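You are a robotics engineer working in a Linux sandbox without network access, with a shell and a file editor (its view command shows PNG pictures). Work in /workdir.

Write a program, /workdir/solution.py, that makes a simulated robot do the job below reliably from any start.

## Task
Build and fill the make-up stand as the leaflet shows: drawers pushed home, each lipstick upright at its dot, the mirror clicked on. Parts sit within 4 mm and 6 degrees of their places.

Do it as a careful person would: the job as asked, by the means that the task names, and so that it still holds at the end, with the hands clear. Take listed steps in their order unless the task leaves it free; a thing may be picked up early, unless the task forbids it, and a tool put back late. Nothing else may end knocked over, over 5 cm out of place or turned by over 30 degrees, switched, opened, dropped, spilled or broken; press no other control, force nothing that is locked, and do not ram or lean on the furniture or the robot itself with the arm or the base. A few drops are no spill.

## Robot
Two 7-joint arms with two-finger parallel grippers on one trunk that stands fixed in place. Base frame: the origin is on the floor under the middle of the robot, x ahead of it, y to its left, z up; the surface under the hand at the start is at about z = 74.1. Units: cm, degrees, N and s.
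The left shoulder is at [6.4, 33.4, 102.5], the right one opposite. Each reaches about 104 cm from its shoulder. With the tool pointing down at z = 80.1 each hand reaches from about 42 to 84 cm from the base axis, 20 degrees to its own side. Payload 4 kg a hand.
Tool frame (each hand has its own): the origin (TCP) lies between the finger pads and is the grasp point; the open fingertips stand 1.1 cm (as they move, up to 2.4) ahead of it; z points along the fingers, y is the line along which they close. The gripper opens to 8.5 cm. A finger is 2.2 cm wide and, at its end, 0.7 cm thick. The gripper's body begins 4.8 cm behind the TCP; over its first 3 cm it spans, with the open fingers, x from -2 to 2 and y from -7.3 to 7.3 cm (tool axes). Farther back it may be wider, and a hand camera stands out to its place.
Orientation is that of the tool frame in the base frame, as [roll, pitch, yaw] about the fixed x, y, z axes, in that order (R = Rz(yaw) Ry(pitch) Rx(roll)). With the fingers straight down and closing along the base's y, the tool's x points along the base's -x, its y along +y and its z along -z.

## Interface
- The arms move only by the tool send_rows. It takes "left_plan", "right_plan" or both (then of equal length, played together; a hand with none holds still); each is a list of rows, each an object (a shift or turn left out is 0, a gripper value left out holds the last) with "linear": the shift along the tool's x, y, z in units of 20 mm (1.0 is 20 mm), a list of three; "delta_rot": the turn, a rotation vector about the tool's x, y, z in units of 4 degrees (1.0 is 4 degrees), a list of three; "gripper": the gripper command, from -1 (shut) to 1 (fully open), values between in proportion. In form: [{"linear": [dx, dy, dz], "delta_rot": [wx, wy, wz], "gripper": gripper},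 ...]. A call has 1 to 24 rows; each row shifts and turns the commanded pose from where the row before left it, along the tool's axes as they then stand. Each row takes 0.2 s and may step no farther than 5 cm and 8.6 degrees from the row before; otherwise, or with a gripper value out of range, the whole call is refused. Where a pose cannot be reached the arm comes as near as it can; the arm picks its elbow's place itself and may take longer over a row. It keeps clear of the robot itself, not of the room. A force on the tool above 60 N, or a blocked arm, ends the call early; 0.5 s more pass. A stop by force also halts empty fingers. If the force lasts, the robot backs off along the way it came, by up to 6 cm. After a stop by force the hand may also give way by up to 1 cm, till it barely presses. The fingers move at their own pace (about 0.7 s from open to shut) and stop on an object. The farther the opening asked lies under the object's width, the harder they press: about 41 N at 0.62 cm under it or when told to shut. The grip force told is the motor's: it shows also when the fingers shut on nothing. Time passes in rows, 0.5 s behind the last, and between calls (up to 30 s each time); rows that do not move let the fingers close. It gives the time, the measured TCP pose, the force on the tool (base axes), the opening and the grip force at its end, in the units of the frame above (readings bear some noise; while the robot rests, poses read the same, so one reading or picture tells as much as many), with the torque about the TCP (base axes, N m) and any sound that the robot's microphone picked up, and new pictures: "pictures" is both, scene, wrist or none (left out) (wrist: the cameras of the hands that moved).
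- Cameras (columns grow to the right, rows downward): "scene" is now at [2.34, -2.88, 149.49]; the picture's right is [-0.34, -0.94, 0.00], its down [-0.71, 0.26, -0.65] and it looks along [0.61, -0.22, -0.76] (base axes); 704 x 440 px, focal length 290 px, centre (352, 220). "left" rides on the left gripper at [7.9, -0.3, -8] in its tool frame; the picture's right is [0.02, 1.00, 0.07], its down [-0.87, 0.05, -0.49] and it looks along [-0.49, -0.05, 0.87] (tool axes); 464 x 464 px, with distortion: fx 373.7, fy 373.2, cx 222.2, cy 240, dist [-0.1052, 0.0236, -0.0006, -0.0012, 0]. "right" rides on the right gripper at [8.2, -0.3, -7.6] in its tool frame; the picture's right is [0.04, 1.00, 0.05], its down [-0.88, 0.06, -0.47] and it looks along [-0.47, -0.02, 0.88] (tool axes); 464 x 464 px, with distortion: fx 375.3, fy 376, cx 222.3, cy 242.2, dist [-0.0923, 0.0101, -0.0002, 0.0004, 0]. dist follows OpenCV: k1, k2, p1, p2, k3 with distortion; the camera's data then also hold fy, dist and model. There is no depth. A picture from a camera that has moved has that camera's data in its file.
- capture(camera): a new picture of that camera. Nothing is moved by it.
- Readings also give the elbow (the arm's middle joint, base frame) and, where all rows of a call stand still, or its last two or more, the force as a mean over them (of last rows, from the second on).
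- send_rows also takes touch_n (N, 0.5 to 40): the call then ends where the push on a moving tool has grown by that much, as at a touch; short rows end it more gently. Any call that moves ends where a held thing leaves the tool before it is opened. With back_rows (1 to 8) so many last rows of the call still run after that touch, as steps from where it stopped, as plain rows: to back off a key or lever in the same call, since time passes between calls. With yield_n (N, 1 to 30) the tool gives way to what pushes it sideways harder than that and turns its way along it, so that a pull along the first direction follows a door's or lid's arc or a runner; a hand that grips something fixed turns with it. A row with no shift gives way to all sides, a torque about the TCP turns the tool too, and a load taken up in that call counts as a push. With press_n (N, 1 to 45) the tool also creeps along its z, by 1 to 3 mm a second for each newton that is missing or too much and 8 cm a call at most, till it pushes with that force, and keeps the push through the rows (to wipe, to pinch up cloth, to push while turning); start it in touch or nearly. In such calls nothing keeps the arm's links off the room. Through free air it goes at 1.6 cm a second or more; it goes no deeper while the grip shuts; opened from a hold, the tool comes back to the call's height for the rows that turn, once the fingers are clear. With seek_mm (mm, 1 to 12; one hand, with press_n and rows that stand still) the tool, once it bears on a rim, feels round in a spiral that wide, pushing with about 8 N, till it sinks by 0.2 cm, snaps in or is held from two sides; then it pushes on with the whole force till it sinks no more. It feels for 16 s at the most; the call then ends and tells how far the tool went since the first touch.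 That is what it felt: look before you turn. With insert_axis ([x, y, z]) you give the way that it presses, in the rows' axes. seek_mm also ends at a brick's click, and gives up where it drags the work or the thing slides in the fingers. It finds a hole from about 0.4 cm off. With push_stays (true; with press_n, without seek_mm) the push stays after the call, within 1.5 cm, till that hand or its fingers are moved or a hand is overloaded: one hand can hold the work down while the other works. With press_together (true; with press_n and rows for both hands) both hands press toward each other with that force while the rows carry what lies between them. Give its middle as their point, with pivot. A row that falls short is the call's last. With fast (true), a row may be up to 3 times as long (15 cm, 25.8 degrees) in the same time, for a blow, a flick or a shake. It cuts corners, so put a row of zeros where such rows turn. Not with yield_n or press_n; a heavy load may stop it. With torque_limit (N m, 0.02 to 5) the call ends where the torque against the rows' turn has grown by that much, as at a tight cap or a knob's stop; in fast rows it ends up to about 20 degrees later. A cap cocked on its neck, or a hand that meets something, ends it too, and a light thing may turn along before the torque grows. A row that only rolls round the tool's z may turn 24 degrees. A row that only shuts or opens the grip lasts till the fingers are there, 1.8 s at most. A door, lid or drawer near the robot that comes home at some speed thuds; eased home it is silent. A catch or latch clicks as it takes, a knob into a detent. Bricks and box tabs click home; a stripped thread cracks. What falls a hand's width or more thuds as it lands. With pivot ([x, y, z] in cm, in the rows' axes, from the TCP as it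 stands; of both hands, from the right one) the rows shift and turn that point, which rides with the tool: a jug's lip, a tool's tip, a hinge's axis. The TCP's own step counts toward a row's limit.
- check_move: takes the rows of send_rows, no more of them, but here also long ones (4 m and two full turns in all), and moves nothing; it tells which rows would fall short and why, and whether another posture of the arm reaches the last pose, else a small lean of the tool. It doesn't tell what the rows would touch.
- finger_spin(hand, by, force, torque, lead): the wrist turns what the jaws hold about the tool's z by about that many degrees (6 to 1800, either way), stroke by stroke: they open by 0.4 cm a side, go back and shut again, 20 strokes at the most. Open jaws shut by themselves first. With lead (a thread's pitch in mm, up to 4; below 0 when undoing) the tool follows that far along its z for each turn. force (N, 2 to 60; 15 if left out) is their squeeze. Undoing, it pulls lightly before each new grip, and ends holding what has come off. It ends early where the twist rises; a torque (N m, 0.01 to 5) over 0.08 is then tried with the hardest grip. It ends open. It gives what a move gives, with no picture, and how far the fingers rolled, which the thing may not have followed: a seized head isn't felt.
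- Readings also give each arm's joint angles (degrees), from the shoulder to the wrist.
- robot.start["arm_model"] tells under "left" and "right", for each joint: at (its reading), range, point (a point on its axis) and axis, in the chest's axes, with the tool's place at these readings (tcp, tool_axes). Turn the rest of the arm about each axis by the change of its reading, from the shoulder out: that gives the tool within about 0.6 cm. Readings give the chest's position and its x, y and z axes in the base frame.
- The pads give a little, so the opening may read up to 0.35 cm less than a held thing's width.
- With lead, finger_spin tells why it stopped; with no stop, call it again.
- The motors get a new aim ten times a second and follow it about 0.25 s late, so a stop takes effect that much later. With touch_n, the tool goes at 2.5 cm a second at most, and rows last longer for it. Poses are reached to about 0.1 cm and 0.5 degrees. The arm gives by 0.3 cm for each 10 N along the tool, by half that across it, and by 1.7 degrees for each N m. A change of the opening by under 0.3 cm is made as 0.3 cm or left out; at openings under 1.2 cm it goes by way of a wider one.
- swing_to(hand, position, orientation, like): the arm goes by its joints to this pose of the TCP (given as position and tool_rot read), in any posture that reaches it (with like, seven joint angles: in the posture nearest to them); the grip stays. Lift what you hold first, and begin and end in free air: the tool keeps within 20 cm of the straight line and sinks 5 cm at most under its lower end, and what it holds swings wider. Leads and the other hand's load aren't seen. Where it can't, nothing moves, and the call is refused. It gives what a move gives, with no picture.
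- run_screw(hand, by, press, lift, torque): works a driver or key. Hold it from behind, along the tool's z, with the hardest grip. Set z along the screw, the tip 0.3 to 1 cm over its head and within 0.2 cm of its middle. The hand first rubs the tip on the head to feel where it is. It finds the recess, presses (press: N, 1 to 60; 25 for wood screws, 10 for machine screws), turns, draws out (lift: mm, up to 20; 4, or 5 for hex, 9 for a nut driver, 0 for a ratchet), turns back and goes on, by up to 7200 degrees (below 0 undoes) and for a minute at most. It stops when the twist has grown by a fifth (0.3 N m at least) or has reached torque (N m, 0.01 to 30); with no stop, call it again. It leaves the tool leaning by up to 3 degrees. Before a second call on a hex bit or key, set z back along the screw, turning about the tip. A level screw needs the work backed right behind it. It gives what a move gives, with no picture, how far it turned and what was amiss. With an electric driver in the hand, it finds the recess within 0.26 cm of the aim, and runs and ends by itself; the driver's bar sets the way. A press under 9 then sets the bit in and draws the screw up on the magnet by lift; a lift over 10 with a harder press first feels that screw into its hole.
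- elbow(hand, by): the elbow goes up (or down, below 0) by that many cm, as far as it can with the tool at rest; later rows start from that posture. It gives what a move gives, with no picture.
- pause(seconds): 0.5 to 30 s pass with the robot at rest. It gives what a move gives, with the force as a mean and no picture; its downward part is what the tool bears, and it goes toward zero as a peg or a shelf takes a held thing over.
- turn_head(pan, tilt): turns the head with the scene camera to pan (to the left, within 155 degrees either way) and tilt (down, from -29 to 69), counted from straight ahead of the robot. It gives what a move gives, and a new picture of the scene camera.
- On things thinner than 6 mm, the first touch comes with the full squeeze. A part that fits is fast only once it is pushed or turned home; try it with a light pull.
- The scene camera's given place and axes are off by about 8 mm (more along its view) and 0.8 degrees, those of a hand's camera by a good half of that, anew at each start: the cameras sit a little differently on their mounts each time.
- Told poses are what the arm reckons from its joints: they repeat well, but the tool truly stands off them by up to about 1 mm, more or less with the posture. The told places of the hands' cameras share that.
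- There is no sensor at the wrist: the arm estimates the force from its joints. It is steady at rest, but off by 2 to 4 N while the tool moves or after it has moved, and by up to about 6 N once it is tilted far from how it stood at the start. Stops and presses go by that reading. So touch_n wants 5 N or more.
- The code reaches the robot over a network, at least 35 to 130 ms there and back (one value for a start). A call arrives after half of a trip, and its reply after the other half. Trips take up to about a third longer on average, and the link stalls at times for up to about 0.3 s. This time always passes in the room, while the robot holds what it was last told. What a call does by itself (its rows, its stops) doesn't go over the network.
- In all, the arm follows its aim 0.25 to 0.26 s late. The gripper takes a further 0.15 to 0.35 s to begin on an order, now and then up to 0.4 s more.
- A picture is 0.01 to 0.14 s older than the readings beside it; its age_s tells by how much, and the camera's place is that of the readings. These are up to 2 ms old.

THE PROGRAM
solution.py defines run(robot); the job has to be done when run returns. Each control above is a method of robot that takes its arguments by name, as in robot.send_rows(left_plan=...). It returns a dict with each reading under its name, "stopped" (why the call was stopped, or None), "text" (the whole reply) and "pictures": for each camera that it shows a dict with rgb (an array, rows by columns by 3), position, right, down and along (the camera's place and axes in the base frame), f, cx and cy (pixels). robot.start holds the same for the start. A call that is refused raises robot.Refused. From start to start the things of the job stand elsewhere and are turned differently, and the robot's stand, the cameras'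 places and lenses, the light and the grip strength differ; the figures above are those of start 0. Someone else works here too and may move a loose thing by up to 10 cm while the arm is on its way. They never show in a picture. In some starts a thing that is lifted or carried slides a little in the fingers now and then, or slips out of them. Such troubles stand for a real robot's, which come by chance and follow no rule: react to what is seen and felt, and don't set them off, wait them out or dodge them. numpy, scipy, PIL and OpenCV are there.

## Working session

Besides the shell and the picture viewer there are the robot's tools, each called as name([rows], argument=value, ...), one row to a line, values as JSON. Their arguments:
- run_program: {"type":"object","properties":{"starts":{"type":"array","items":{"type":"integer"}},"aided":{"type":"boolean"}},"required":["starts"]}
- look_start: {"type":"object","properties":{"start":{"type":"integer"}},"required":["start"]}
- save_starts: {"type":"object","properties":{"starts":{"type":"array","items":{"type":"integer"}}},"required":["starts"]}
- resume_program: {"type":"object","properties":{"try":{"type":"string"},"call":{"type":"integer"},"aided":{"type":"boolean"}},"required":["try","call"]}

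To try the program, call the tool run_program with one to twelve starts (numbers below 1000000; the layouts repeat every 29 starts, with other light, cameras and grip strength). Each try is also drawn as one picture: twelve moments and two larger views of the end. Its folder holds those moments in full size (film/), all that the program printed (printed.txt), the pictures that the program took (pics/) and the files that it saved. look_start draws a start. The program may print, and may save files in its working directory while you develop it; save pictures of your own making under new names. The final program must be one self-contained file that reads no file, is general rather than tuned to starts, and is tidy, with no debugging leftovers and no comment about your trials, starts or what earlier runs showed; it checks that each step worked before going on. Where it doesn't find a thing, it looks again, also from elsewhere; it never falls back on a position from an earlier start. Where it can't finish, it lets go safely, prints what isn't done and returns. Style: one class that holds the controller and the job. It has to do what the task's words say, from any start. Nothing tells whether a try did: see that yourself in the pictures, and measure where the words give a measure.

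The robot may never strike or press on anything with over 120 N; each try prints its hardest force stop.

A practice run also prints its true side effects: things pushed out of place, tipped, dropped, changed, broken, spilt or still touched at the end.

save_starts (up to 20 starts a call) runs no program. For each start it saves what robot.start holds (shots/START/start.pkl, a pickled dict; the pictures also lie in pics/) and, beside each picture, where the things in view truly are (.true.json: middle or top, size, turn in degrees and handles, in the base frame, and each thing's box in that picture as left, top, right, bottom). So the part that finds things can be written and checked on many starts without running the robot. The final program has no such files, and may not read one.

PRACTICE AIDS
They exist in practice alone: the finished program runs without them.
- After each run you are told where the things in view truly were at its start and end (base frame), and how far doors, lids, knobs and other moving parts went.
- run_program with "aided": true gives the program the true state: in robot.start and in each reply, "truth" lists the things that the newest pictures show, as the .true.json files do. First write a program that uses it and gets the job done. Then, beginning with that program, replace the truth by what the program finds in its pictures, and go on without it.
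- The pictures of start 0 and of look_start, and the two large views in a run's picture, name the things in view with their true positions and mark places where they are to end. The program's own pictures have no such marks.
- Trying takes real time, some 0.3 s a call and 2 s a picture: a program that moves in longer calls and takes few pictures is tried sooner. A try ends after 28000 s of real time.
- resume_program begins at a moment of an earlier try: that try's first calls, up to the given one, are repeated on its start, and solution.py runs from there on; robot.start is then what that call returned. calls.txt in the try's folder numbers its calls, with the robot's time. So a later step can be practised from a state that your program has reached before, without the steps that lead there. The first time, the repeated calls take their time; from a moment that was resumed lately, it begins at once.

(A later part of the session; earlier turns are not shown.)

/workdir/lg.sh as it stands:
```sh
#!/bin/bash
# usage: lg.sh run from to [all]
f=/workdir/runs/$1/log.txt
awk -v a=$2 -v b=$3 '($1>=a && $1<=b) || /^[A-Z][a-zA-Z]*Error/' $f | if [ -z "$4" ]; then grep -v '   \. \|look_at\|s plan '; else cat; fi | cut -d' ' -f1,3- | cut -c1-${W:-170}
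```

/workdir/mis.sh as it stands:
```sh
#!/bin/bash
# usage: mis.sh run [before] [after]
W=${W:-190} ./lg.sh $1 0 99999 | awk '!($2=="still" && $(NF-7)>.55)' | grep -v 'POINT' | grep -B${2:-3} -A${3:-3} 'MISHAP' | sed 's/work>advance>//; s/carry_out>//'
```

```bash
cd /workdir && python build.py && grep -n -B6 -A6 "travel fault" w/dry21.txt | cut -c1-220 | grep -v look_at | head -40; cat src/f_move.py
```

```text
2605 lines
186-370 61s short powder brush -0.06
188-377 61s PLACED powder brush [0 0 0 0 0 0]
189-377 61s POINT 18
190-377 61s plan post right [0 0 5.4] -10 0.35 3.60 right [0 0 5.4] -10 16.35 3.60 meet None cost 16.70
191-377 61s CHOSEN post right [0 0 5.4] -10 0.35 3.60 right [0 0 5.4] -10 16.35 3.60 meet None cost 16.70
192:385 64s travel fault right 21.40 ease -21.40 [30 71 0 1 -10 106 72] 31 33 over 0.00 [61.65 -34.92 87.1 180 -9.9 -73.1] [64.87 7.05 95.57 180 -10 105.4]
194-396 64s short post -0.06
196-398 65s PLACED post [0 0 0 0 0 0]
197-398 65s POINT 19
198-398 65s plan mirror left [0 0 6.7] -10 3.21 3.60 left [0 0 6.7] -10 1.12 3.60 meet None cost 4.33


# ---------------------------------------------------------------- the controller and the job

ATTEMPTS = 9  # at each step
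WIDE_OPEN = 8.5
TALLEST = 13.  # of the parts
STAND_OFF = 7.  # from how far back the hand closes in on a part
HOVER = 3.5  # how high above its seat a part is measured; it may hang lower in the fingers than is known
IN_STAND = np.array([.15, .15, .15, 2, 2, 2])  # how far a pose may be off: three shifts and three turns
ARM_ERROR = np.array([.06, .06, .06, .1, .1, .1])
HANDOVER = 22.  # what passing a part from hand to hand costs, against strained joints and tight gaps
DRAWN_OUT, ON_LEDGE, AT_MOUTH = 14.4, 13.2, 12.1  # how far from home a drawer is clear of the base, the deck and the uprights
NUDGE = 6.  # how far a thing is pushed that cannot be gripped where it lies
RELEASES = (3., 5.)  # how far from home a drawer may be let go
LEDGES = (.5, 1.4, 3., 5.45, 7.3, 8.1, 10.1)  # the heights of the things on which a part may come to lie
FOUND = .43  # edge support times colour match from which a thing counts as seen
SURE = .5  # edge support from which a measurement counts
GAZES = np.array([turn(Z, bearing) @ turn(X, -90 - dip) @ turn(Z, roll)  # ways for a camera to face
                  for bearing in range(0, 360, 20) for dip in (25, 40, 57, 75) for roll in range(0, 360, 30)])


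class StandBuilder:
    def __init__(self, robot):
        self.robot, self.state = robot, robot.start
        self.troubles = RuntimeError, LookupError, ValueError, robot.Refused
        self.aims = {hand: self.tool(hand) for hand in SIDES}
        self.mounts = {hand: Record(pose=pose(), told=inverse(self.tool(hand)) @ told_camera(robot.start['pictures'][hand]))
                       for hand in SIDES}
        self.parks = {hand: shift(44, 44 * side, 108) @ FINGERS_DOWN for hand, side in SIDES.items()}
        self.kinds = all_kinds()
        self.scale, self.height = 1., 74.  # of the kit and of the table; both are measured in the survey
        self.things = []  # all that has been found
        self.stand = []  # the parts that sit in their places
        self.holders = np.zeros((0, 3))  # points on the dark rack, block and plate that the parts come in
        self.places = []
        self.pushes = []  # the poses of the shut fingers on a drawer's knob
        self.table = self.margins = None  # maps of the table top, and of how far each cell lies within its usable part
        self.bounds = np.zeros((1, 3))  # the edges of the area that the robot and the job take up
        self.awkward = []  # hands, each with a pose that it could not get to
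        self.lost = []  # things that have to be found again
        self.heard, self.dots_read = '', False
        self.base = self.way = self.plan = None

    # ------------------------------------------------------------ moving

    def tool(self, hand):
        axes = Rotation.from_euler('xyz', self.state[hand + '_tool_rot'], degrees=True).as_matrix()
        return pose(self.state[hand + '_position'], axes)

    def opening(self, hand):
        return self.state[hand + '_opening']

    def joints(self, hand):
        return np.array(self.state[hand + '_joint angles'])

    def held(self, hand):
        return [item for item in self.things if item.hand == hand]

    def where(self, item):
        return self.tool(item.hand) @ item.pose if item.hand else item.pose

    def play(self, paths, opening=None, **options):
        """Leads hands through lists of poses; tells whether they were stopped as the options ask."""
        count, plans = max(map(len, paths.values())), {}
        grip = {} if opening is None else {'gripper': float(np.clip(2 * opening / WIDE_OPEN - 1, -1, 1))}
        for hand, path in paths.items():
            path = [self.aims[hand]] + path + path[-1:] * (count - len(path))
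            plans[hand + '_plan'], self.aims[hand] = rows_through(path, **grip), path[-1]
        for first in range(0, count, 24):
            self.state = self.robot.send_rows(**{key: rows[first:first + 24] for key, rows in plans.items()}, **options)
            self.heard += str(self.state.get('heard', ''))
            if self.state['stopped'] or any(apart(path[:first + 24][-1], self.tool(hand))[0] > 4 for hand, path in paths.items()):
                break
        log_play(self, paths, opening, options)  #D
        for hand in paths:
            distance, angle = apart(self.aims[hand], self.tool(hand))
            if self.state['stopped'] or 'press_n' in options or distance > .6 or angle > 2.5:
                self.aims[hand] = self.tool(hand)
        if self.state['stopped'] and (not options or 'left the tool' in self.state['stopped']):
            raise RuntimeError(self.state['stopped'].split(';')[0])
        return bool(self.state['stopped'])

    def move(self, hand, *stops, step=2., **options):
        """Short straight moves that end at rest."""
        return self.play({hand: straight([self.aims[hand], *stops], step) + [stops[-1]]}, **options)

    def set_opening(self, hand, opening):
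        self.play({hand: [self.aims[hand]] * 2}, opening)

    def obstacles(self, without=()):
        """Points on all that stands on the table; a panel in the rack leans aside for a finger, so it counts as thinner."""
        clouds = [self.holders]
        for item in excluding(self.things, without):
            give = .33 * (item.name in PANELS) * len(excluding([item], self.stand))
            clouds += [] if item.hand else [apply(item.pose, item.shape.skin - item.shape.normals * [give, give, 0])]
        return np.vstack(clouds)

    def hand_points(self, hand):
        """Points on a hand and on what it holds."""
        return np.vstack([apply(self.tool(hand), hand_shape(round(self.opening(hand), 1), True).skin)]
                         + [apply(self.where(item), item.shape.skin) for item in self.held(hand)])

    def clearance(self, body, frames, points, enough):
        """The least distance of a shape, at any of the poses, from the points and from the table.
        Until all parts are found, they may stand anywhere on it."""
        centres = np.array([apply(frame, body.centre) for frame in frames])
        reach, floor = body.radius + enough, self.height + TALLEST * (not self.stand)
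        points = points[((points > centres.min(0) - reach) & (points < centres.max(0) + reach)).all(1)]
        return min(min(gap_to(body, frame, points, enough), apply(frame, body.corners)[..., 2].min() - floor) for frame in frames)

    def room(self, hand, tool, points, enough=3.):
        """The clearance of a hand as it is now, with what it holds, at a tool pose."""
        load = [(hand_shape(round(self.opening(hand), 1)), tool)] + [(item.shape, tool @ item.pose) for item in self.held(hand)]
        return min(self.clearance(body, [frame], points, enough) for body, frame in load)

    def arm_gap(self, hand, tools):
        """How near an arm and its load come to the other arm and its load, or to crossing it, at any of the tool poses."""
        def balls(side, poses):
            loads = [np.c_[apply(tool @ item.pose, spread_out(item.shape.corners.reshape(-1, 3), 10)), np.ones(10)]
                     for item in self.held(side) for tool in poses]
            return np.vstack([arm_balls(side, poses)] + loads)

        other = self.tool(OTHER[hand])
        return min(ball_gap(balls(hand, tools), balls(OTHER[hand], [other])), *SIDES[hand] * (wrists(tools) - wrists(other))[:, 1])

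    def overreach(self, tools):
        """How far each tool pose takes hand or wrist out to where there may be a wall or, low down, somebody's things."""
        points = np.array([np.asarray(tools)[:, :3, 3], wrists(tools)])
        beyond = (points[..., :2] @ self.bounds[:, :2].T + self.bounds[:, 2]).max(2)
        return (beyond - np.interp(points[..., 2] - self.height, (22, 30), (3, 10))).max(0, initial=0)

    def strain(self, hand, tools, spare=2.):
        """A cost for each tool pose: for joints near their limits, a spinning wrist, overreach and a wrist that comes near
        the other shoulder; infinite out of reach."""
        margin = ease(hand, tools)
        spin = abs(posture(hand, tools)[:, 6] - self.joints(hand)[6])
        costs = .02 * np.maximum(28 - margin, 0) ** 2 + .02 * spin + .25 * self.overreach(tools) ** 2
        costs += 3 * np.maximum(23 - norm(wrists(tools) - shoulder(OTHER[hand]), axis=1), 0)
        costs += sum(40 * np.exp(-norm((tools - tool) * [2, 2, 2, .1], axis=(1, 2)) ** 2) for side, tool in self.awkward if side == hand)
        return np.where((margin > spare) & (wrists(tools)[:, 0] > 18), costs, np.inf)

    def plan_travel(self, hand, goal, shunning, feasible=lambda path: True):
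        """The lowest feasible way to a pose that keeps clear of everything on the table and, if shunning, of the other arm."""
        start, points, best = self.aims[hand], self.obstacles(), (48 if goal is self.parks[hand] else 30, None)
        if shunning:
            points = np.vstack([points, self.hand_points(OTHER[hand])])
        rooms = np.array([self.room(hand, end, points) for end in (start, goal)])
        climbs = (0, .5, 1) if self.held(hand) else (1, .5, 0)  # the share of the height that is gained at once
        for back, rise, lean, climb in itertools.product((0, 9), (0, 3, 6, 10, 15, 21, 28), (0, 25), climbs):
            first, last = (drawn_in(hand, end @ shift(z=-back)) if back else end for end in (start, goal))
            level = min(max(first[2, 3], last[2, 3]) + rise, self.height + 38)
            stops = [shift(z=share * max(level - end[2, 3], 0)) @ end for end, share in ((first, climb), (last, 1))]
            stops = [drawn_in(hand, pose(stop[:3, 3], (turn(Y, -lean) @ stop)[:3, :3])) for stop in stops]
            path = route(hand, self.joints(hand), [start, first, stops[0]], [stops[1], last, goal]) + [goal]
            fault = drawbacks = max(-ease(hand, path).min(), 0) + max(self.overreach(path).max() - self.overreach([start, goal]).max(), 0)
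            if shunning:
                fault = drawbacks = drawbacks + max(min(self.arm_gap(hand, [start, goal]), 0) - self.arm_gap(hand, path), 0)
            for tool in straight([start] + path, 2.3):
                if fault < best[0]:
                    ways = norm(tool[:3, 3] - [start[:3, 3], goal[:3, 3]], axis=1)
                    wanted, sag = min(2.5, *(rooms - .4 + .1 * ways)), min(1.5, *.15 * ways) * len(self.held(hand))
                    fault = max(fault, drawbacks + 20 * (wanted - self.room(hand, shift(z=-sag) @ tool, points)))
            if fault < best[0] and feasible(path):
                best = fault, path
            if best[0] <= 2 + back:
                break
        log('travel fault', hand, best[0], *(['ease', ease(hand, best[1]).min(), posture(hand, best[1])[ease(hand, best[1]).argmin()].round(), ease(hand, best[1]).argmin(), len(best[1]), 'over', self.overreach(best[1]).max()] if best[1] else []), start, goal) if best[0] > 2 else None  #D
        if not best[1] or rooms[1] < .1:
            raise RuntimeError(f'there is no free way for the {hand} arm')
        return best[1]

    def cross(self, hand, goal, later, yielding):
        """Takes a hand to a pose stretch by stretch, with the elbow kept up, as the plan supposes."""
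        def feasible(poses):
            rows = rows_through([self.aims[hand]] + poses[::-1 - len(poses) // 24][::-1])
            return 'fall short' not in self.robot.check_move(**{hand + '_plan': rows})['text']

        shunning, flipped = yielding or self.held(OTHER[hand]), self.joints(hand)[5] < 0
        path = self.plan_travel(hand, goal, shunning)
        if not shunning and self.arm_gap(hand, path + list(later)) < 5:
            self.park(OTHER[hand])
        if not feasible(path):
            log('TANGLED', hand, self.joints(hand), goal)  #D
            if not shunning:
                self.park(OTHER[hand])
            path = self.plan_travel(hand, goal, shunning, feasible)
        for stretch in np.array_split(np.array(path), 1 + len(path) // 12):
            laboured = self.held(hand) and norm((stretch[:, :3, 3] - shoulder(hand))[:, :2], axis=1).max() > 80
            self.move(hand, *stretch, step=1. if laboured else 4.7)
            distance, angle = apart(self.tool(hand), stretch[-1])
            if not flipped and abs(posture(hand, stretch)[-1] - self.joints(hand))[3:].max() > 30:
                log('ELBOW', hand, self.joints(hand).round(), posture(hand, stretch)[-1].round())  #D
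                self.state = self.robot.elbow(hand=hand, by=20)
            if distance > .8 or angle > 2.5 or self.joints(hand)[5] < 0 and not flipped:
                log('ASTRAY', hand, distance, angle, self.joints(hand).round(), goal)  #D
                raise RuntimeError(f'the {hand} arm did not follow its way')
        if distance > .25:
            self.aims[hand] = self.tool(hand)

    def travel(self, hand, goal, later=(), yielding=False):
        """Moves through free air; unless this arm is yielding, the other makes way for it and for the poses that come later."""
        if self.joints(hand)[5] < 0:  # a flipped wrist is bent back high above the table
            log('UNFLIP', hand, self.joints(hand).round())  #D
            self.cross(hand, tool_in_posture(hand, np.r_[0, 10, 0, 110, self.joints(hand)[4:] * [1, 0, 1] - 30 * Y]), (), yielding)
            self.play({hand: swept(hand, self.joints(hand), np.r_[self.joints(hand)[:5], 35, self.joints(hand)[6]])})
        self.awkward.append((hand, goal))  # until the hand is there
        self.cross(hand, goal, later, yielding)
        self.awkward.pop()

    def park(self, hand):
        """Takes an arm out of the way, and unwinds its shoulder if that has turned round."""
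        if apart(self.tool(hand), self.parks[hand])[0] > 2:
            self.travel(hand, self.parks[hand], yielding=True)
        if abs(self.joints(hand)[0]) > 100:
            log('UNWIND', hand, self.joints(hand))  #D
            with contextlib.suppress(self.robot.Refused):
                self.state = self.robot.swing_to(hand=hand, position=self.state[hand + '_position'],
                                                 orientation=self.state[hand + '_tool_rot'],
                                                 like=posture(hand, [self.tool(hand)])[0].tolist())
                self.aims[hand] = self.tool(hand)
            log('UNWOUND', hand, self.joints(hand), self.tool(hand), self.state['text'][:300])  #D

    def park_both(self):
        hands = sorted(SIDES, key=lambda side: len(self.held(side)))
        with contextlib.suppress(RuntimeError):  # the other arm may have to go first
            self.park(hands[0])
        for hand in hands[::-1]:
            self.park(hand)
```

run_program(starts=[158,157,152,159,160,161,162,166])

```text
start 158: the program ran to its end; ended at 1409 s after 815 calls; force stops 0; side effects: none; picture: runs/064_start158/film.png
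truly, at the start (base frame, cm): make-up stand base middle [70.0, -14.4, 74.9], turned -31.0 degrees; upright panel middle [78.5, 27.6, 78.2], turned 86.0 degrees; upright panel middle [78.2, 23.6, 78.2], turned 86.0 degrees; upright panel middle [77.9, 19.7, 78.2], turned 86.0 degrees; white back panel middle [78.7, 31.6, 77.8], turned -4.0 degrees; pink drawer middle [70.5, 7.3, 76.9], turned 179.0 degrees; pink drawer middle [87.3, 7.9, 76.9], turned 171.0 degrees; top deck middle [70.4, -54.2, 76.0], turned 2.0 degrees; ruby lipstick middle [64.2, -28.9, 77.8], turned 3.0 degrees; rose lipstick middle [43.9, -44.8, 77.8], turned 18.0 degrees; coral lipstick middle [67.9, -32.3, 77.8], turned 80.0 degrees; plum lipstick middle [62.7, -22.8, 77.8], turned -175.0 degrees; cocoa lipstick middle [57.2, -40.0, 77.8], turned 135.0 degrees; onyx lipstick middle [72.7, -28.7, 77.8], turned -123.0 degrees; black powder brush middle [53.1, -28.0, 81.2], turned 151.0 degrees; teal shadow brush middle [52.7, -32.4, 80.4], turned -104.0 degrees
truly, at the end (base frame, cm): make-up stand base middle [61.3, 0.5, 74.9], turned -91.0 degrees; upright panel middle [61.3, 0.5, 78.4], turned 90.0 degrees; upright panel middle [61.5, 12.2, 78.4], turned -91.0 degrees; upright panel middle [61.1, -11.2, 78.4], turned 90.0 degrees; pink drawer middle [60.6, 6.3, 78.3], turned -90.0 degrees; pink drawer middle [60.5, -5.4, 78.3], turned -91.0 degrees; top deck middle [61.7, 0.5, 83.2], turned -91.0 degrees; ruby lipstick middle [61.6, 9.4, 86.2], turned 2.0 degrees; rose lipstick middle [61.5, 5.9, 86.2], turned 32.0 degrees; coral lipstick middle [61.4, 2.3, 86.2], turned 94.0 degrees; plum lipstick middle [61.4, -1.4, 86.2], turned -161.0 degrees; cocoa lipstick middle [61.4, -4.9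, 86.2], turned -164.0 degrees; onyx lipstick middle [61.3, -8.4, 86.2], turned -109.0 degrees; black powder brush middle [66.7, 10.3, 88.9], turned 164.0 degrees; teal shadow brush middle [66.6, 5.9, 88.1], turned -14.0 degrees; teal shadow brush middle [66.4, -5.1, 88.1], turned 114.0 degrees
The stand is built and filled.
calls 815 real 1329

start 157: the program ran to its end; ended at 1390 s after 853 calls; force stops 0; side effects: none; picture: runs/064_start157/film.png
truly, at the start (base frame, cm): make-up stand base middle [74.8, -17.2, 74.8], turned -41.0 degrees; upright panel middle [72.8, 25.4, 78.1], turned 90.0 degrees; upright panel middle [72.8, 21.5, 78.1], turned 90.0 degrees; upright panel middle [72.8, 17.6, 78.1], turned 90.0 degrees; white back panel middle [72.9, 29.4, 77.7], turned 180.0 degrees; pink drawer middle [62.4, 5.2, 76.8], turned 68.0 degrees; pink drawer middle [82.2, 0.1, 76.8], turned -102.0 degrees; top deck middle [85.7, -44.5, 75.9], turned -179.0 degrees; ruby lipstick middle [62.0, -39.6, 77.6], turned 7.0 degrees; rose lipstick middle [54.3, -25.8, 77.6], turned -60.0 degrees; coral lipstick middle [59.2, -45.9, 77.6], turned 130.0 degrees; plum lipstick middle [79.0, -65.1, 77.6], turned 111.0 degrees; cocoa lipstick middle [66.1, -53.9, 77.6], turned -11.0 degrees; onyx lipstick middle [73.9, -59.9, 77.6], turned -135.0 degrees; black powder brush middle [55.1, -36.7, 81.1], turned -37.0 degrees; teal shadow brush middle [54.3, -41.1, 80.3], turned 163.0 degrees
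truly, at the end (base frame, cm): make-up stand base middle [60.0, -17.5, 74.8], turned -86.0 degrees; upright panel middle [59.3, -5.9, 78.3], turned -86.0 degrees; upright panel middle [60.2, -17.5, 78.3], turned 95.0 degrees; upright panel middle [61.0, -29.0, 78.3], turned 95.0 degrees; pink drawer middle [58.9, -11.8, 78.2], turned -86.0 degrees; pink drawer middle [59.8, -23.3, 78.2], turned -86.0 degrees; top deck middle [60.6, -17.4, 83.0], turned -86.0 degrees; ruby lipstick middle [59.7, -8.7, 86.0], turned 114.0 degrees; rose lipstick middle [59.9, -12.1, 86.0], turned -42.0 degrees; coral lipstick middle [60.2, -15.7, 86.0], turned -151.0 degrees; plum lipstick middle [60.4, -19.1, 86.0], turned -138.0 degrees; cocoa lipstick middle [60.6, -22.7, 86.0], turned 24.0 degrees; onyx lipstick middle [61.0, -26.3, 86.0], turned -27.0 degrees; black powder brush middle [64.6, -7.3, 88.6], turned -63.0 degrees; teal shadow brush middle [64.9, -11.5, 87.8], turned -133.0 degrees; teal shadow brush middle [65.7, -22.5, 87.8], turned -112.0 degrees
Mishap: stopped in row 5 (left hand): the held thing left the tool.
The stand is built and filled.
calls 853 real 1288

start 152: the program ran to its end; ended at 1375 s after 827 calls; force stops 0; side effects: none; picture: runs/064_start152/film.png
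truly, at the start (base frame, cm): make-up stand base middle [70.4, 16.1, 74.9], turned 101.0 degrees; upright panel middle [50.9, 52.9, 78.2], turned 118.0 degrees; upright panel middle [52.7, 49.5, 78.2], turned 118.0 degrees; upright panel middle [54.6, 46.1, 78.2], turned 118.0 degrees; white back panel middle [47.1, 57.9, 77.4], turned -157.0 degrees; pink drawer middle [50.5, 22.3, 76.9], turned 18.0 degrees; pink drawer middle [63.6, 35.5, 76.9], turned -74.0 degrees; top deck middle [77.4, -12.9, 76.1], turned 121.0 degrees; ruby lipstick middle [54.8, -13.7, 77.8], turned -156.0 degrees; rose lipstick middle [58.6, 0.7, 77.8], turned -40.0 degrees; coral lipstick middle [59.4, -4.6, 77.8], turned -16.0 degrees; plum lipstick middle [63.4, -16.4, 77.8], turned 56.0 degrees; cocoa lipstick middle [58.7, -22.4, 77.8], turned -151.0 degrees; onyx lipstick middle [56.0, -7.0, 77.8], turned 70.0 degrees; black powder brush middle [47.1, -3.3, 81.1], turned 165.0 degrees; teal shadow brush middle [52.3, -21.9, 80.4], turned -164.0 degrees
truly, at the end (base frame, cm): make-up stand base middle [55.3, 10.2, 74.9], turned 115.0 degrees; upright panel middle [55.2, 10.1, 78.4], turned 116.0 degrees; upright panel middle [60.0, -0.2, 78.4], turned 115.0 degrees; upright panel middle [50.4, 20.5, 78.4], turned 116.0 degrees; white back panel middle [49.5, 7.5, 78.0], turned -65.0 degrees; pink drawer middle [53.6, 15.6, 78.3], turned 115.0 degrees; pink drawer middle [58.4, 5.3, 78.3], turned 115.0 degrees; top deck middle [54.9, 10.0, 83.0], turned 115.0 degrees; ruby lipstick middle [58.9, 2.3, 86.0], turned 124.0 degrees; rose lipstick middle [57.3, 5.3, 86.0], turned -25.0 degrees; coral lipstick middle [56.0, 8.5, 86.0], turned -20.0 degrees; plum lipstick middle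 [54.4, 11.6, 86.0], turned 82.0 degrees; cocoa lipstick middle [53.0, 14.9, 86.0], turned -167.0 degrees; onyx lipstick middle [51.5, 18.0, 86.0], turned 94.0 degrees; black powder brush middle [46.7, 16.7, 88.6], turned -167.0 degrees; teal shadow brush middle [48.4, 12.9, 87.8], turned -124.0 degrees
The stand is built and filled.
calls 827 real 1300

start 159: the program ran to its end; ended at 1467 s after 858 calls; force stops 0; side effects: none; picture: runs/064_start159/film.png
truly, at the start (base frame, cm): make-up stand base middle [56.1, 1.5, 74.1], turned -20.0 degrees; upright panel middle [70.4, 40.5, 77.5], turned 79.0 degrees; upright panel middle [70.8, 38.0, 77.5], turned 75.0 degrees; upright panel middle [68.9, 32.7, 77.5], turned 79.0 degrees; white back panel middle [71.2, 44.4, 77.1], turned -11.0 degrees; pink drawer middle [46.7, 23.6, 76.2], turned -97.0 degrees; pink drawer middle [71.3, 16.8, 76.2], turned -164.0 degrees; top deck middle [85.2, -15.6, 75.3], turned 123.0 degrees; ruby lipstick middle [60.4, -44.9, 77.0], turned -110.0 degrees; rose lipstick middle [62.5, -16.3, 77.0], turned -115.0 degrees; coral lipstick middle [44.7, -30.0, 77.0], turned 61.0 degrees; plum lipstick middle [61.5, -32.4, 77.0], turned -134.0 degrees; cocoa lipstick middle [57.2, -19.9, 77.0], turned 51.0 degrees; onyx lipstick middle [49.1, -18.6, 77.0], turned 126.0 degrees; black powder brush middle [42.1, -18.9, 80.5], turned 159.0 degrees; teal shadow brush middle [41.1, -23.3, 79.7], turned -134.0 degrees
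truly, at the end (base frame, cm): make-up stand base middle [50.6, -1.4, 74.1], turned -94.0 degrees; upright panel middle [50.7, -1.4, 77.7], turned 87.0 degrees; upright panel middle [50.0, -13.1, 77.7], turned 87.0 degrees; upright panel middle [51.5, 10.3, 77.7], turned -94.0 degrees; white back panel middle [57.1, -1.8, 77.3], turned -94.0 degrees; pink drawer middle [50.2, 4.5, 77.6], turned -93.0 degrees; pink drawer middle [49.5, -7.2, 77.6], turned -94.0 degrees; top deck middle [51.1, -1.4, 82.5], turned -94.0 degrees; ruby lipstick middle [51.4, 7.6, 85.5], turned -54.0 degrees; rose lipstick middle [51.2, 4.0, 85.5], turned -74.0 degrees; coral lipstick middle [50.9, 0.4, 85.5], turned 111.0 degrees; plum lipstick middle [50.7, -3.2, 85.5], turned -93.0 degrees; cocoa lipstick middle [50.5, -6.7, 85.5], turned 62.0 degrees; onyx lipstick middle [50.3, -10.4, 85.5], turned 152.0 degrees; black powder brush middle [56.5, 8.2, 88.2], turned 63.0 degrees; teal shadow brush middle [55.5, -7.2, 87.4], turned -169.0 degrees
Mishap: stopped in row 9 (right hand): the held thing left the tool.
The stand is built and filled.
calls 858 real 1409

start 160: the program ran to its end; ended at 1482 s after 839 calls; force stops 0; side effects: none; picture: runs/064_start160/film.png
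truly, at the start (base frame, cm): make-up stand base middle [64.8, -19.9, 74.3], turned -21.0 degrees; upright panel middle [78.5, 17.1, 77.5], turned 31.0 degrees; upright panel middle [75.3, 15.1, 77.5], turned 31.0 degrees; upright panel middle [72.1, 13.2, 77.5], turned 31.0 degrees; white back panel middle [81.5, 16.7, 77.1], turned 120.0 degrees; pink drawer middle [56.2, -0.9, 76.3], turned -115.0 degrees; pink drawer middle [83.1, -3.1, 76.3], turned -134.0 degrees; top deck middle [72.5, -59.1, 75.4], turned -85.0 degrees; ruby lipstick middle [53.3, -34.2, 77.0], turned 24.0 degrees; rose lipstick middle [52.8, -53.2, 77.0], turned 93.0 degrees; coral lipstick middle [60.6, -55.4, 77.0], turned 49.0 degrees; plum lipstick middle [51.3, -56.3, 77.0], turned -59.0 degrees; cocoa lipstick middle [49.0, -39.3, 77.0], turned -14.0 degrees; onyx lipstick middle [67.4, -40.2, 77.0], turned -20.0 degrees; black powder brush middle [41.1, -40.7, 80.3], turned -59.0 degrees; teal shadow brush middle [37.7, -58.9, 79.6], turned -154.0 degrees
truly, at the end (base frame, cm): make-up stand base middle [61.9, -15.6, 74.3], turned -175.0 degrees; upright panel middle [61.9, -15.7, 77.7], turned 5.0 degrees; upright panel middle [51.0, -16.6, 77.7], turned 5.0 degrees; upright panel middle [72.8, -14.8, 77.7], turned -175.0 degrees; pink drawer middle [56.3, -15.1, 77.6], turned -175.0 degrees; pink drawer middle [67.3, -14.5, 77.6], turned -175.0 degrees; top deck middle [62.0, -16.1, 82.1], turned -175.0 degrees; ruby lipstick middle [70.2, -15.2, 84.9], turned 29.0 degrees; rose lipstick middle [66.9, -15.5, 84.9], turned -158.0 degrees; coral lipstick middle [63.6, -15.8, 84.9], turned 83.0 degrees; plum lipstick middle [60.3, -16.0, 84.9], turned -25.0 degrees; cocoa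 lipstick middle [56.9, -16.3, 84.9], turned 6.0 degrees; onyx lipstick middle [53.7, -16.5, 84.9], turned -14.0 degrees; black powder brush middle [53.1, -21.3, 87.4], turned 66.0 degrees; teal shadow brush middle [57.1, -21.0, 86.7], turned -61.0 degrees; teal shadow brush middle [67.5, -20.2, 86.7], turned 128.0 degrees
Mishap: the shadow brush does not go in.
The stand is built and filled.
calls 839 real 1628

start 161: the program ran to its end; ended at 2668 s after 1561 calls; force stops 0; side effects: none; picture: runs/064_start161/film.png
truly, at the start (base frame, cm): make-up stand base middle [61.3, -10.0, 74.3], turned 24.0 degrees; upright panel middle [56.5, 31.0, 77.6], turned 73.0 degrees; upright panel middle [55.3, 27.4, 77.6], turned 73.0 degrees; upright panel middle [54.2, 23.7, 77.6], turned 73.0 degrees; white back panel middle [57.6, 34.7, 77.2], turned 163.0 degrees; pink drawer middle [45.7, 12.0, 76.3], turned -92.0 degrees; pink drawer middle [66.2, 11.8, 76.3], turned -102.0 degrees; top deck middle [79.6, -43.3, 75.4], turned -168.0 degrees; ruby lipstick middle [63.7, -44.3, 77.1], turned -81.0 degrees; rose lipstick middle [41.8, -21.7, 77.1], turned 178.0 degrees; coral lipstick middle [43.7, -63.6, 77.1], turned 72.0 degrees; plum lipstick middle [49.0, -41.3, 77.1], turned 110.0 degrees; cocoa lipstick middle [58.4, -23.9, 77.1], turned -116.0 degrees; onyx lipstick middle [57.6, -33.7, 77.1], turned 171.0 degrees; black powder brush middle [41.8, -29.0, 80.5], turned -134.0 degrees; teal shadow brush middle [41.6, -33.4, 79.7], turned -7.0 degrees
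truly, at the end (base frame, cm): make-up stand base middle [51.8, -5.6, 74.3], turned 20.0 degrees; upright panel middle [62.4, -1.6, 77.8], turned 20.0 degrees; upright panel middle [51.8, -5.5, 77.8], turned 20.0 degrees; upright panel middle [41.1, -9.4, 77.8], turned 20.0 degrees; white back panel middle [49.6, 0.4, 77.3], turned 20.0 degrees; top deck middle [51.7, -5.2, 82.3], turned 20.0 degrees; ruby lipstick middle [43.7, -8.4, 85.3], turned -31.0 degrees; rose lipstick middle [46.9, -7.3, 85.3], turned 167.0 degrees; coral lipstick middle [50.2, -6.0, 85.3], turned 153.0 degrees; plum lipstick middle [53.4, -4.8, 85.3], turned 145.0 degrees; cocoa lipstick middle [56.7, -3.7, 85.3], turned -96.0 degrees; onyx lipstick middle [59.9, -2.5, 85.3], turned -168.0 degrees; black powder brush middle [59.1, 2.4, 87.9], turned 127.0 degrees; teal shadow brush middle [55.1, 0.9, 87.1], turned -15.0 degrees; teal shadow brush middle [45.0, -2.7, 87.1], turned -155.0 degrees; black powder brush middle [41.1, -4.2, 87.9], turned 56.0 degrees
Mishap: the coral lipstick is nowhere to be seen.
Mishap: the upright does not go in.
Mishap: the upright does not go in.
Mishap: the upright does not go in.
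Mishap: the upright does not go in.
Mishap: the upright does not go in.
Mishap: the upright does not go in.
Mishap: stopped in row 11 (right hand): the held thing left the tool.
Mishap: stopped in row 4 (right hand): the held thing left the tool.
The stand is built and filled.
calls 1561 real 2631

start 162: the program ran to its end; ended at 1185 s after 701 calls; force stops 0; side effects: none; picture: runs/064_start162/film.png
truly, at the start (base frame, cm): make-up stand base middle [64.3, -4.4, 75.3], turned -26.0 degrees; upright panel middle [77.5, 39.1, 78.5], turned 79.0 degrees; upright panel middle [75.8, 34.3, 78.5], turned 79.0 degrees; upright panel middle [75.1, 30.6, 78.5], turned 79.0 degrees; white back panel middle [77.3, 41.7, 78.1], turned 169.0 degrees; pink drawer middle [65.8, 19.3, 77.2], turned -108.0 degrees; pink drawer middle [80.7, 16.2, 77.2], turned -92.0 degrees; top deck middle [73.7, -38.3, 76.4], turned -87.0 degrees; ruby lipstick middle [63.9, -30.4, 78.0], turned -10.0 degrees; rose lipstick middle [58.1, -23.4, 78.0], turned 120.0 degrees; coral lipstick middle [54.1, -43.4, 78.0], turned -61.0 degrees; plum lipstick middle [54.6, -20.8, 78.0], turned -63.0 degrees; cocoa lipstick middle [71.2, -55.3, 78.0], turned 14.0 degrees; onyx lipstick middle [56.8, -48.1, 78.0], turned -124.0 degrees; black powder brush middle [43.0, -30.1, 81.3], turned -95.0 degrees; teal shadow brush middle [43.8, -34.3, 80.6], turned -109.0 degrees
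truly, at the end (base frame, cm): make-up stand base middle [56.0, -4.7, 75.3], turned -99.0 degrees; upright panel middle [56.1, -4.7, 78.7], turned 81.0 degrees; upright panel middle [57.9, 6.2, 78.7], turned -99.0 degrees; upright panel middle [54.3, -15.6, 78.7], turned 81.0 degrees; pink drawer middle [54.4, -10.0, 78.5], turned -99.0 degrees; pink drawer middle [56.2, 0.9, 78.5], turned -99.0 degrees; top deck middle [56.5, -4.7, 83.1], turned -99.0 degrees; ruby lipstick middle [57.5, 3.6, 86.0], turned 27.0 degrees; rose lipstick middle [57.0, 0.3, 86.0], turned 141.0 degrees; coral lipstick middle [56.5, -3.0, 86.0], turned 4.0 degrees; plum lipstick middle [56.0, -6.3, 86.0], turned -42.0 degrees; cocoa lipstick middle [55.4, -9.7, 86.0], turned 66.0 degrees; onyx lipstick middle [54.8, -13.0, 86.0], turned -73.0 degrees; black powder brush middle [59.5, -14.7, 88.5], turned 106.0 degrees; teal shadow brush middle [61.7, -0.2, 87.8], turned -148.0 degrees; teal shadow brush middle [60.1, -10.6, 87.8], turned -84.0 degrees
The stand is built and filled.
calls 701 real 1191

start 166: the program ran to its end; ended at 1278 s after 777 calls; force stops 0; side effects: none; picture: runs/064_start166/film.png
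truly, at the start (base frame, cm): make-up stand base middle [68.8, 8.9, 75.5], turned 15.0 degrees; upright panel middle [61.4, 47.0, 78.8], turned 93.0 degrees; upright panel middle [60.4, 41.5, 78.8], turned 93.0 degrees; upright panel middle [62.7, 39.3, 78.8], turned 93.0 degrees; white back panel middle [61.3, 50.9, 78.4], turned -177.0 degrees; pink drawer middle [50.3, 26.8, 77.5], turned 4.0 degrees; pink drawer middle [70.5, 25.2, 77.5], turned -78.0 degrees; top deck middle [95.2, -8.3, 76.6], turned 98.0 degrees; ruby lipstick middle [73.1, -16.4, 78.3], turned 141.0 degrees; rose lipstick middle [81.2, -24.2, 78.3], turned -144.0 degrees; coral lipstick middle [85.0, -27.5, 78.3], turned 164.0 degrees; plum lipstick middle [82.2, -38.5, 78.3], turned 6.0 degrees; cocoa lipstick middle [68.1, -15.6, 78.3], turned -55.0 degrees; onyx lipstick middle [64.5, -11.9, 78.3], turned -85.0 degrees; black powder brush middle [60.1, -15.9, 81.7], turned -160.0 degrees; teal shadow brush middle [60.5, -20.2, 80.9], turned -64.0 degrees
truly, at the end (base frame, cm): make-up stand base middle [57.4, 5.8, 75.5], turned -73.0 degrees; upright panel middle [54.1, 16.8, 79.0], turned -73.0 degrees; upright panel middle [60.9, -5.2, 79.0], turned -73.0 degrees; white back panel middle [63.5, 7.7, 78.5], turned 107.0 degrees; pink drawer middle [55.1, 11.0, 78.8], turned -72.0 degrees; pink drawer middle [58.4, 0.1, 78.8], turned -73.0 degrees; top deck middle [57.8, 5.9, 83.6], turned -73.0 degrees; ruby lipstick middle [54.9, 14.1, 86.6], turned 173.0 degrees; rose lipstick middle [56.0, 10.9, 86.6], turned -83.0 degrees; coral lipstick middle [57.1, 7.5, 86.6], turned -119.0 degrees; plum lipstick middle [58.0, 4.2, 86.6], turned -22.0 degrees; cocoa lipstick middle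 [59.1, 0.8, 86.6], turned -39.0 degrees; onyx lipstick middle [60.2, -2.6, 86.6], turned -142.0 degrees; black powder brush middle [59.4, 16.6, 89.2], turned 95.0 degrees; teal shadow brush middle [60.7, 12.5, 88.4], turned -91.0 degrees; teal shadow brush middle [63.9, 2.1, 88.4], turned -31.0 degrees
The stand is built and filled.
calls 777 real 1262
```

```bash
cd /workdir && cp -r src src_064; W=170 ./lg.sh 064_start161 0 290 | grep -v 'POINT\|still' | cut -c1-170 | head -110
```

```text
22 likeliest base 0.74 6 [61.6 -9.8 73.96]
22 likeliest deck 0.56 6 [79.85 -42.87 73.92]
22 likeliest drawer 0.65 6 [67.42 11.61 73.56]
22 likeliest drawer 0.54 6 [46.93 11.86 73.54]
22 calibrated 25.37 73.66 [0.63 -0.38 -1.03 0.14 -0.18 -0.51] [0.08 -0.2 0.18 -0.58 0.55 -1.01] 0.84 0.93
22 likeliest base 0.83 6 [61.38 -10.03 73.66]
22 likeliest deck 0.63 6 [79.6 -43.05 73.69]
22 likeliest drawer 0.77 6 [67.23 11.57 73.63]
22 likeliest drawer 0.69 6 [46.76 11.87 73.65]
22 likeliest leaflet 0.69 6 [82.55 12.75 73.76]
47 calibrated 25.37 73.64 [0.63 -0.38 -1.04 0.11 -0.22 -0.51] [0.08 -0.18 0.18 -0.45 0.52 -1.08] 0.85 0.92
47 likeliest upright 0.77 1 [56.58 31.06 73.96]
47 likeliest back panel 0.59 1 [57.7 34.73 74.04]
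47 likeliest upright 0.79 1 [54.31 23.72 73.96]
47 likeliest upright 0.70 1 [55.47 27.39 73.95]
47 likeliest ruby lipstick 0.66 1 [63.79 -44.35 73.65]
47 likeliest rose lipstick 0.50 19 [41.95 -21.66 73.71]
47 likeliest coral lipstick 0.32 59 [43.72 -63.76 73.61]
55 likeliest coral lipstick 0.27 59 [43.72 -63.76 73.61]
60 likeliest coral lipstick 0.28 59 [43.79 -63.77 73.67]
80 likeliest coral lipstick 0.29 59 [97.42 46.05 73.52]
88 likeliest coral lipstick 0.29 59 [43.82 -63.77 73.67]
111 likeliest coral lipstick 0.28 59 [43.8 -63.76 73.65]
119 MISHAP the coral lipstick is nowhere to be seen work>survey>find
140 likeliest base 0.72 6 [61.59 -9.79 74.06]
140 likeliest deck 0.55 6 [79.87 -42.88 73.78]
140 likeliest drawer 0.63 6 [67.38 11.58 73.59]
140 likeliest drawer 0.53 19 [46.9 11.82 73.59]
140 calibrated 25.38 73.68 [0.62 -0.38 -1.05 0.12 -0.18 -0.52] [0.07 -0.22 0.17 -0.68 0.62 -1.02] 0.84 0.92
140 likeliest base 0.84 6 [61.36 -10.04 73.67]
140 likeliest deck 0.64 6 [79.6 -43.09 73.71]
140 likeliest drawer 0.76 6 [67.22 11.57 73.64]
140 likeliest drawer 0.68 6 [46.74 11.85 73.68]
140 likeliest leaflet 0.69 6 [82.51 12.75 73.8]
162 calibrated 25.38 73.65 [0.63 -0.39 -1.05 0.1 -0.23 -0.53] [0.09 -0.2 0.21 -0.56 0.45 -1.13] 0.85 0.87
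162 likeliest upright 0.76 1 [56.56 31.07 73.97]
162 likeliest back panel 0.58 1 [57.68 34.74 74.05]
162 likeliest upright 0.79 1 [54.29 23.73 73.97]
162 likeliest upright 0.71 1 [55.45 27.39 73.97]
162 likeliest ruby lipstick 0.69 1 [63.78 -44.33 73.68]
162 likeliest rose lipstick 0.49 19 [41.93 -21.67 73.68]
162 likeliest coral lipstick 0.32 59 [43.74 -63.75 73.6]
170 likeliest coral lipstick 0.35 59 [43.86 -63.7 73.7]
175 likeliest coral lipstick 0.38 59 [43.89 -63.7 73.72]
195 likeliest coral lipstick 0.37 59 [43.89 -63.7 73.73]
203 likeliest coral lipstick 0.37 59 [43.9 -63.7 73.75]
203 likeliest plum lipstick 0.61 1 [49.09 -41.31 73.73]
203 likeliest cocoa lipstick 0.64 1 [58.53 -23.97 73.64]
203 likeliest onyx lipstick 0.69 1 [57.67 -33.82 73.64]
203 likeliest shadow brush 0.70 1 [41.13 -42.06 74.22]
203 likeliest shadow brush 0.65 1 [41.69 -33.38 74.15]
203 likeliest powder brush 0.68 1 [41.94 -29.08 74.06]
203 likeliest powder brush 0.64 1 [41.37 -37.76 74.1]
203 likeliest mirror 0.56 1 [42.08 25.8 74.36]
203 likeliest post 0.49 19 [40.78 -48.3 74.17]
203 RIM 0.61 180.00 2.40
203 CHOSEN upright left [0 0 5.2] 0 1.21 3.20 left [0 0 5.2] 0 0.51 3.20 meet None cost 1.72
207 measure upright 0.90 [-0.06 -0.05 0 -0.03 0.19 -0.03]
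220 measure upright 0.54 [0 -0.02 -0.06 -0.01 0.03 0.02] base 0.62 [-0.07 0.05 -0.13 -0.03 -0.02 -0.13] [-0.02 -0.04 0.02 0.06 0.01 -0.1]
220 measure upright 0.54 [0 0.01 0.01 0.06 0.02 0.05] base 0.62 [0 0.01 -0.01 -0.01 0 0.02] [-0.02 -0.04 0.02 0.06 0.01 -0.1]
226 short upright 0.49
229 measure upright 0.51 [0.01 -0.03 -0.07 -0.13 -0.02 -0.06] base 0.61 [0.01 -0.1 -0.01 0.02 0.04 0.37] [-0.02 -0.05 0.01 0.05 0.01 -0.1]
229 measure upright 0.51 [0 0 -0.03 -0.03 -0.01 -0.03] base 0.60 [0 0 0 0.03 0.01 0.02] [-0.02 -0.05 0.03 0.08 0.02 -0.07]
232 short upright 1.10
235 measure upright 0.54 [0 -0.01 -0.02 -0.04 0.01 0.02] base 0.59 [0.06 -0.06 0.03 0.02 0.05 -1.38] [-0.02 -0.02 0 0 0.01 -0.11]
235 measure upright 0.55 [0 0 -0.01 0.13 0.02 -0.01] base 0.58 [0 0 0 0.01 0.04 0.01] [-0.02 -0.03 0 0 0.01 -0.12]
241 short upright 0.50
244 measure upright 0.58 [0.05 -0.48 -0.16 -0.97 -0.23 -0.45] base 0.60 [0.03 -0.05 -0.01 0 0.02 0.08] [0.05 -0.05 -0.03 0.06 0.12 -0.12]
244 measure upright 0.73 [0.02 0.2 -0.25 -0.64 0.05 -0.2] base 0.79 [0 0 0.01 -0.05 0.1 0.09] [0.16 -0.13 -0.06 0.15 0.28 -0.01]
247 short upright 0.00
251 measure upright 0.71 [0.01 0.2 -0.22 -0.52 -0.1 -0.35] base 0.65 [-0.01 0.02 0.01 0.03 0.07 0] [0.07 -0.11 -0.06 0.15 0.15 -0.06]
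255 measure upright 0.81 [0.04 -0.02 -0.01 -0.15 -0.48 -0.07] base 0.74 [0.01 -0.03 -0.04 -0.03 -0.03 0] [0.05 -0.14 -0.06 0.2 0.13 -0.05]
255 PLACED upright [0.04 -0.14 0.09 -0.37 -1.01 -0.4]
255 jobs [14, 14, 10, 24, 10, 26, 10, 26, 42, 30, 28, 28, 30, 42, 16, 16, 17, 17, 8, 14]
255 stand 1103 stay 57.72 best 73.70 34.06 [61.49 -10.11 73.65 0 0 23.1] [52.49 -7.11 73.65 0 0 23.1]
255 DRAG left 0 6 6
259 measure upright 0.69 [-0.01 0 -0.01 -0.01 0.19 -0.18]
268 measure upright 0.73 [0.01 0.36 0 1.03 -0.17 -0.14] base 0.76 [0.18 -0.3 0.01 0.08 -0.1 -1.6] [0.04 0 0.07 0.02 0.07 0.17]
270 CHOSEN upright left [0 0 5.2] 0 1.14 3.20 left [0 0 5.2] 0 0.47 3.20 meet None cost 1.61
275 measure upright 0.85 [-0.05 -0.01 -0.01 0.01 0.33 0.65]
```

```bash
cd /workdir && ./mis.sh 064_start160 14 8 | cut -c1-170
```

```text
555 measure shadow brush 0.77 [0.18 0.01 0.08 -0.5 0.19 0] deck 0.52 [0 0.01 -0.02 -0.01 -0.05 -0.05] [0.09 -0.06 -0.08 0.13 0.05 0.03]
555 PLACED shadow brush [-0.11 -0.2 -0.01 0.41 0.18 0]
555 CHOSEN shadow brush right [0 0 7] -10 2.06 3.50 right [0 0 7] -10 0.52 3.50 meet None cost 2.58
560 measure shadow brush 0.70 [-0.05 0.04 0 -0.02 -0.08 0]
571 measure shadow brush 0.75 [-0.11 -0.02 -0.04 -0.13 0.69 0] deck 0.55 [-0.01 0.05 -0.01 0.09 0.04 -0.06] [0.08 -0.02 -0.1 0.05 0.04 0.03]
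577 short shadow brush 0.88
580 measure shadow brush 0.75 [-0.1 -0.02 -0.29 0.16 -0.41 0] deck 0.55 [-0.03 0.27 0.03 0.04 0.05 -1.21] [0.06 -0.06 -0.09 0.1 0.02 0.01]
586 short shadow brush 0.79
589 measure shadow brush 0.74 [-0.13 -0.03 -0.39 0.19 -0.64 0] deck 0.56 [0.05 0.4 -0.02 0.02 0.01 -1.9] [0.07 -0.06 -0.09 0.14 0.05 0]
595 short shadow brush 0.83
598 measure shadow brush 0.74 [-0.13 -0.03 -0.4 0.2 -0.64 0] deck 0.57 [0 0.19 0.01 0.02 -0.02 -0.83] [0.08 -0.06 -0.1 0.13 0.04 -0.02]
604 short shadow brush 0.86
607 measure shadow brush 0.71 [-0.02 0 -0.04 0.05 -0.14 0] deck 0.55 [-0.08 -0.02 0.01 -0.11 0.04 -1.8] [-0.02 0.04 -0.15 0.11 0.07 -0.01]
612 short shadow brush 1.18
613 MISHAP the shadow brush does not go in insert
645 measure deck 0.79 [-0.12 0 0.09 -0.02 0.06 0.14] [-0.07 -0.08 -0.06 0.04 -0.1 -0.13] [-0.01 0.08 0.04 -0.08 -0.02 -0.04] [-0.01 0.08 0.03 -0.08 -0.02 -0.03]
653 measure shadow brush 0.74 [-0.1 -0.03 -0.38 0.18 -0.87 0] deck 0.65 [0.02 0.04 -0.01 0.04 0.02 -0.04] [0.04 0.05 0.13 -0.12 0.08 -0.01]
658 short shadow brush 0.29
662 measure shadow brush 0.73 [0 -0.01 -0.06 -0.44 -0.33 0] deck 0.66 [0 -0.01 0.01 0.01 0.02 -0.01] [0.04 0.06 0.11 -0.15 0.08 -0.01]
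662 PLACED shadow brush [-0.01 -0.02 0.21 -0.14 0.68 0]
673 measure drawer 0.76 [-0.01 -0.11 -0.14 -1.54 -0.34 -0.15] deck 0.76 [-0.06 -0.05 -0.02 -0.03 0.02 0.13] [0.03 -0.04 -0.02 0.08 0.02 -0.13]
673 PLACED drawer [0.11 -0.36 0.09 -0.99 -0.76 0.45]
682 measure drawer 0.74 [0.06 0.16 0.11 -0.43 0.01 0.11] deck 0.76 [0.03 0.02 0.01 -0.01 0.01 -0.07] [0.03 -0.02 -0.01 0.07 0.05 -0.1]
```

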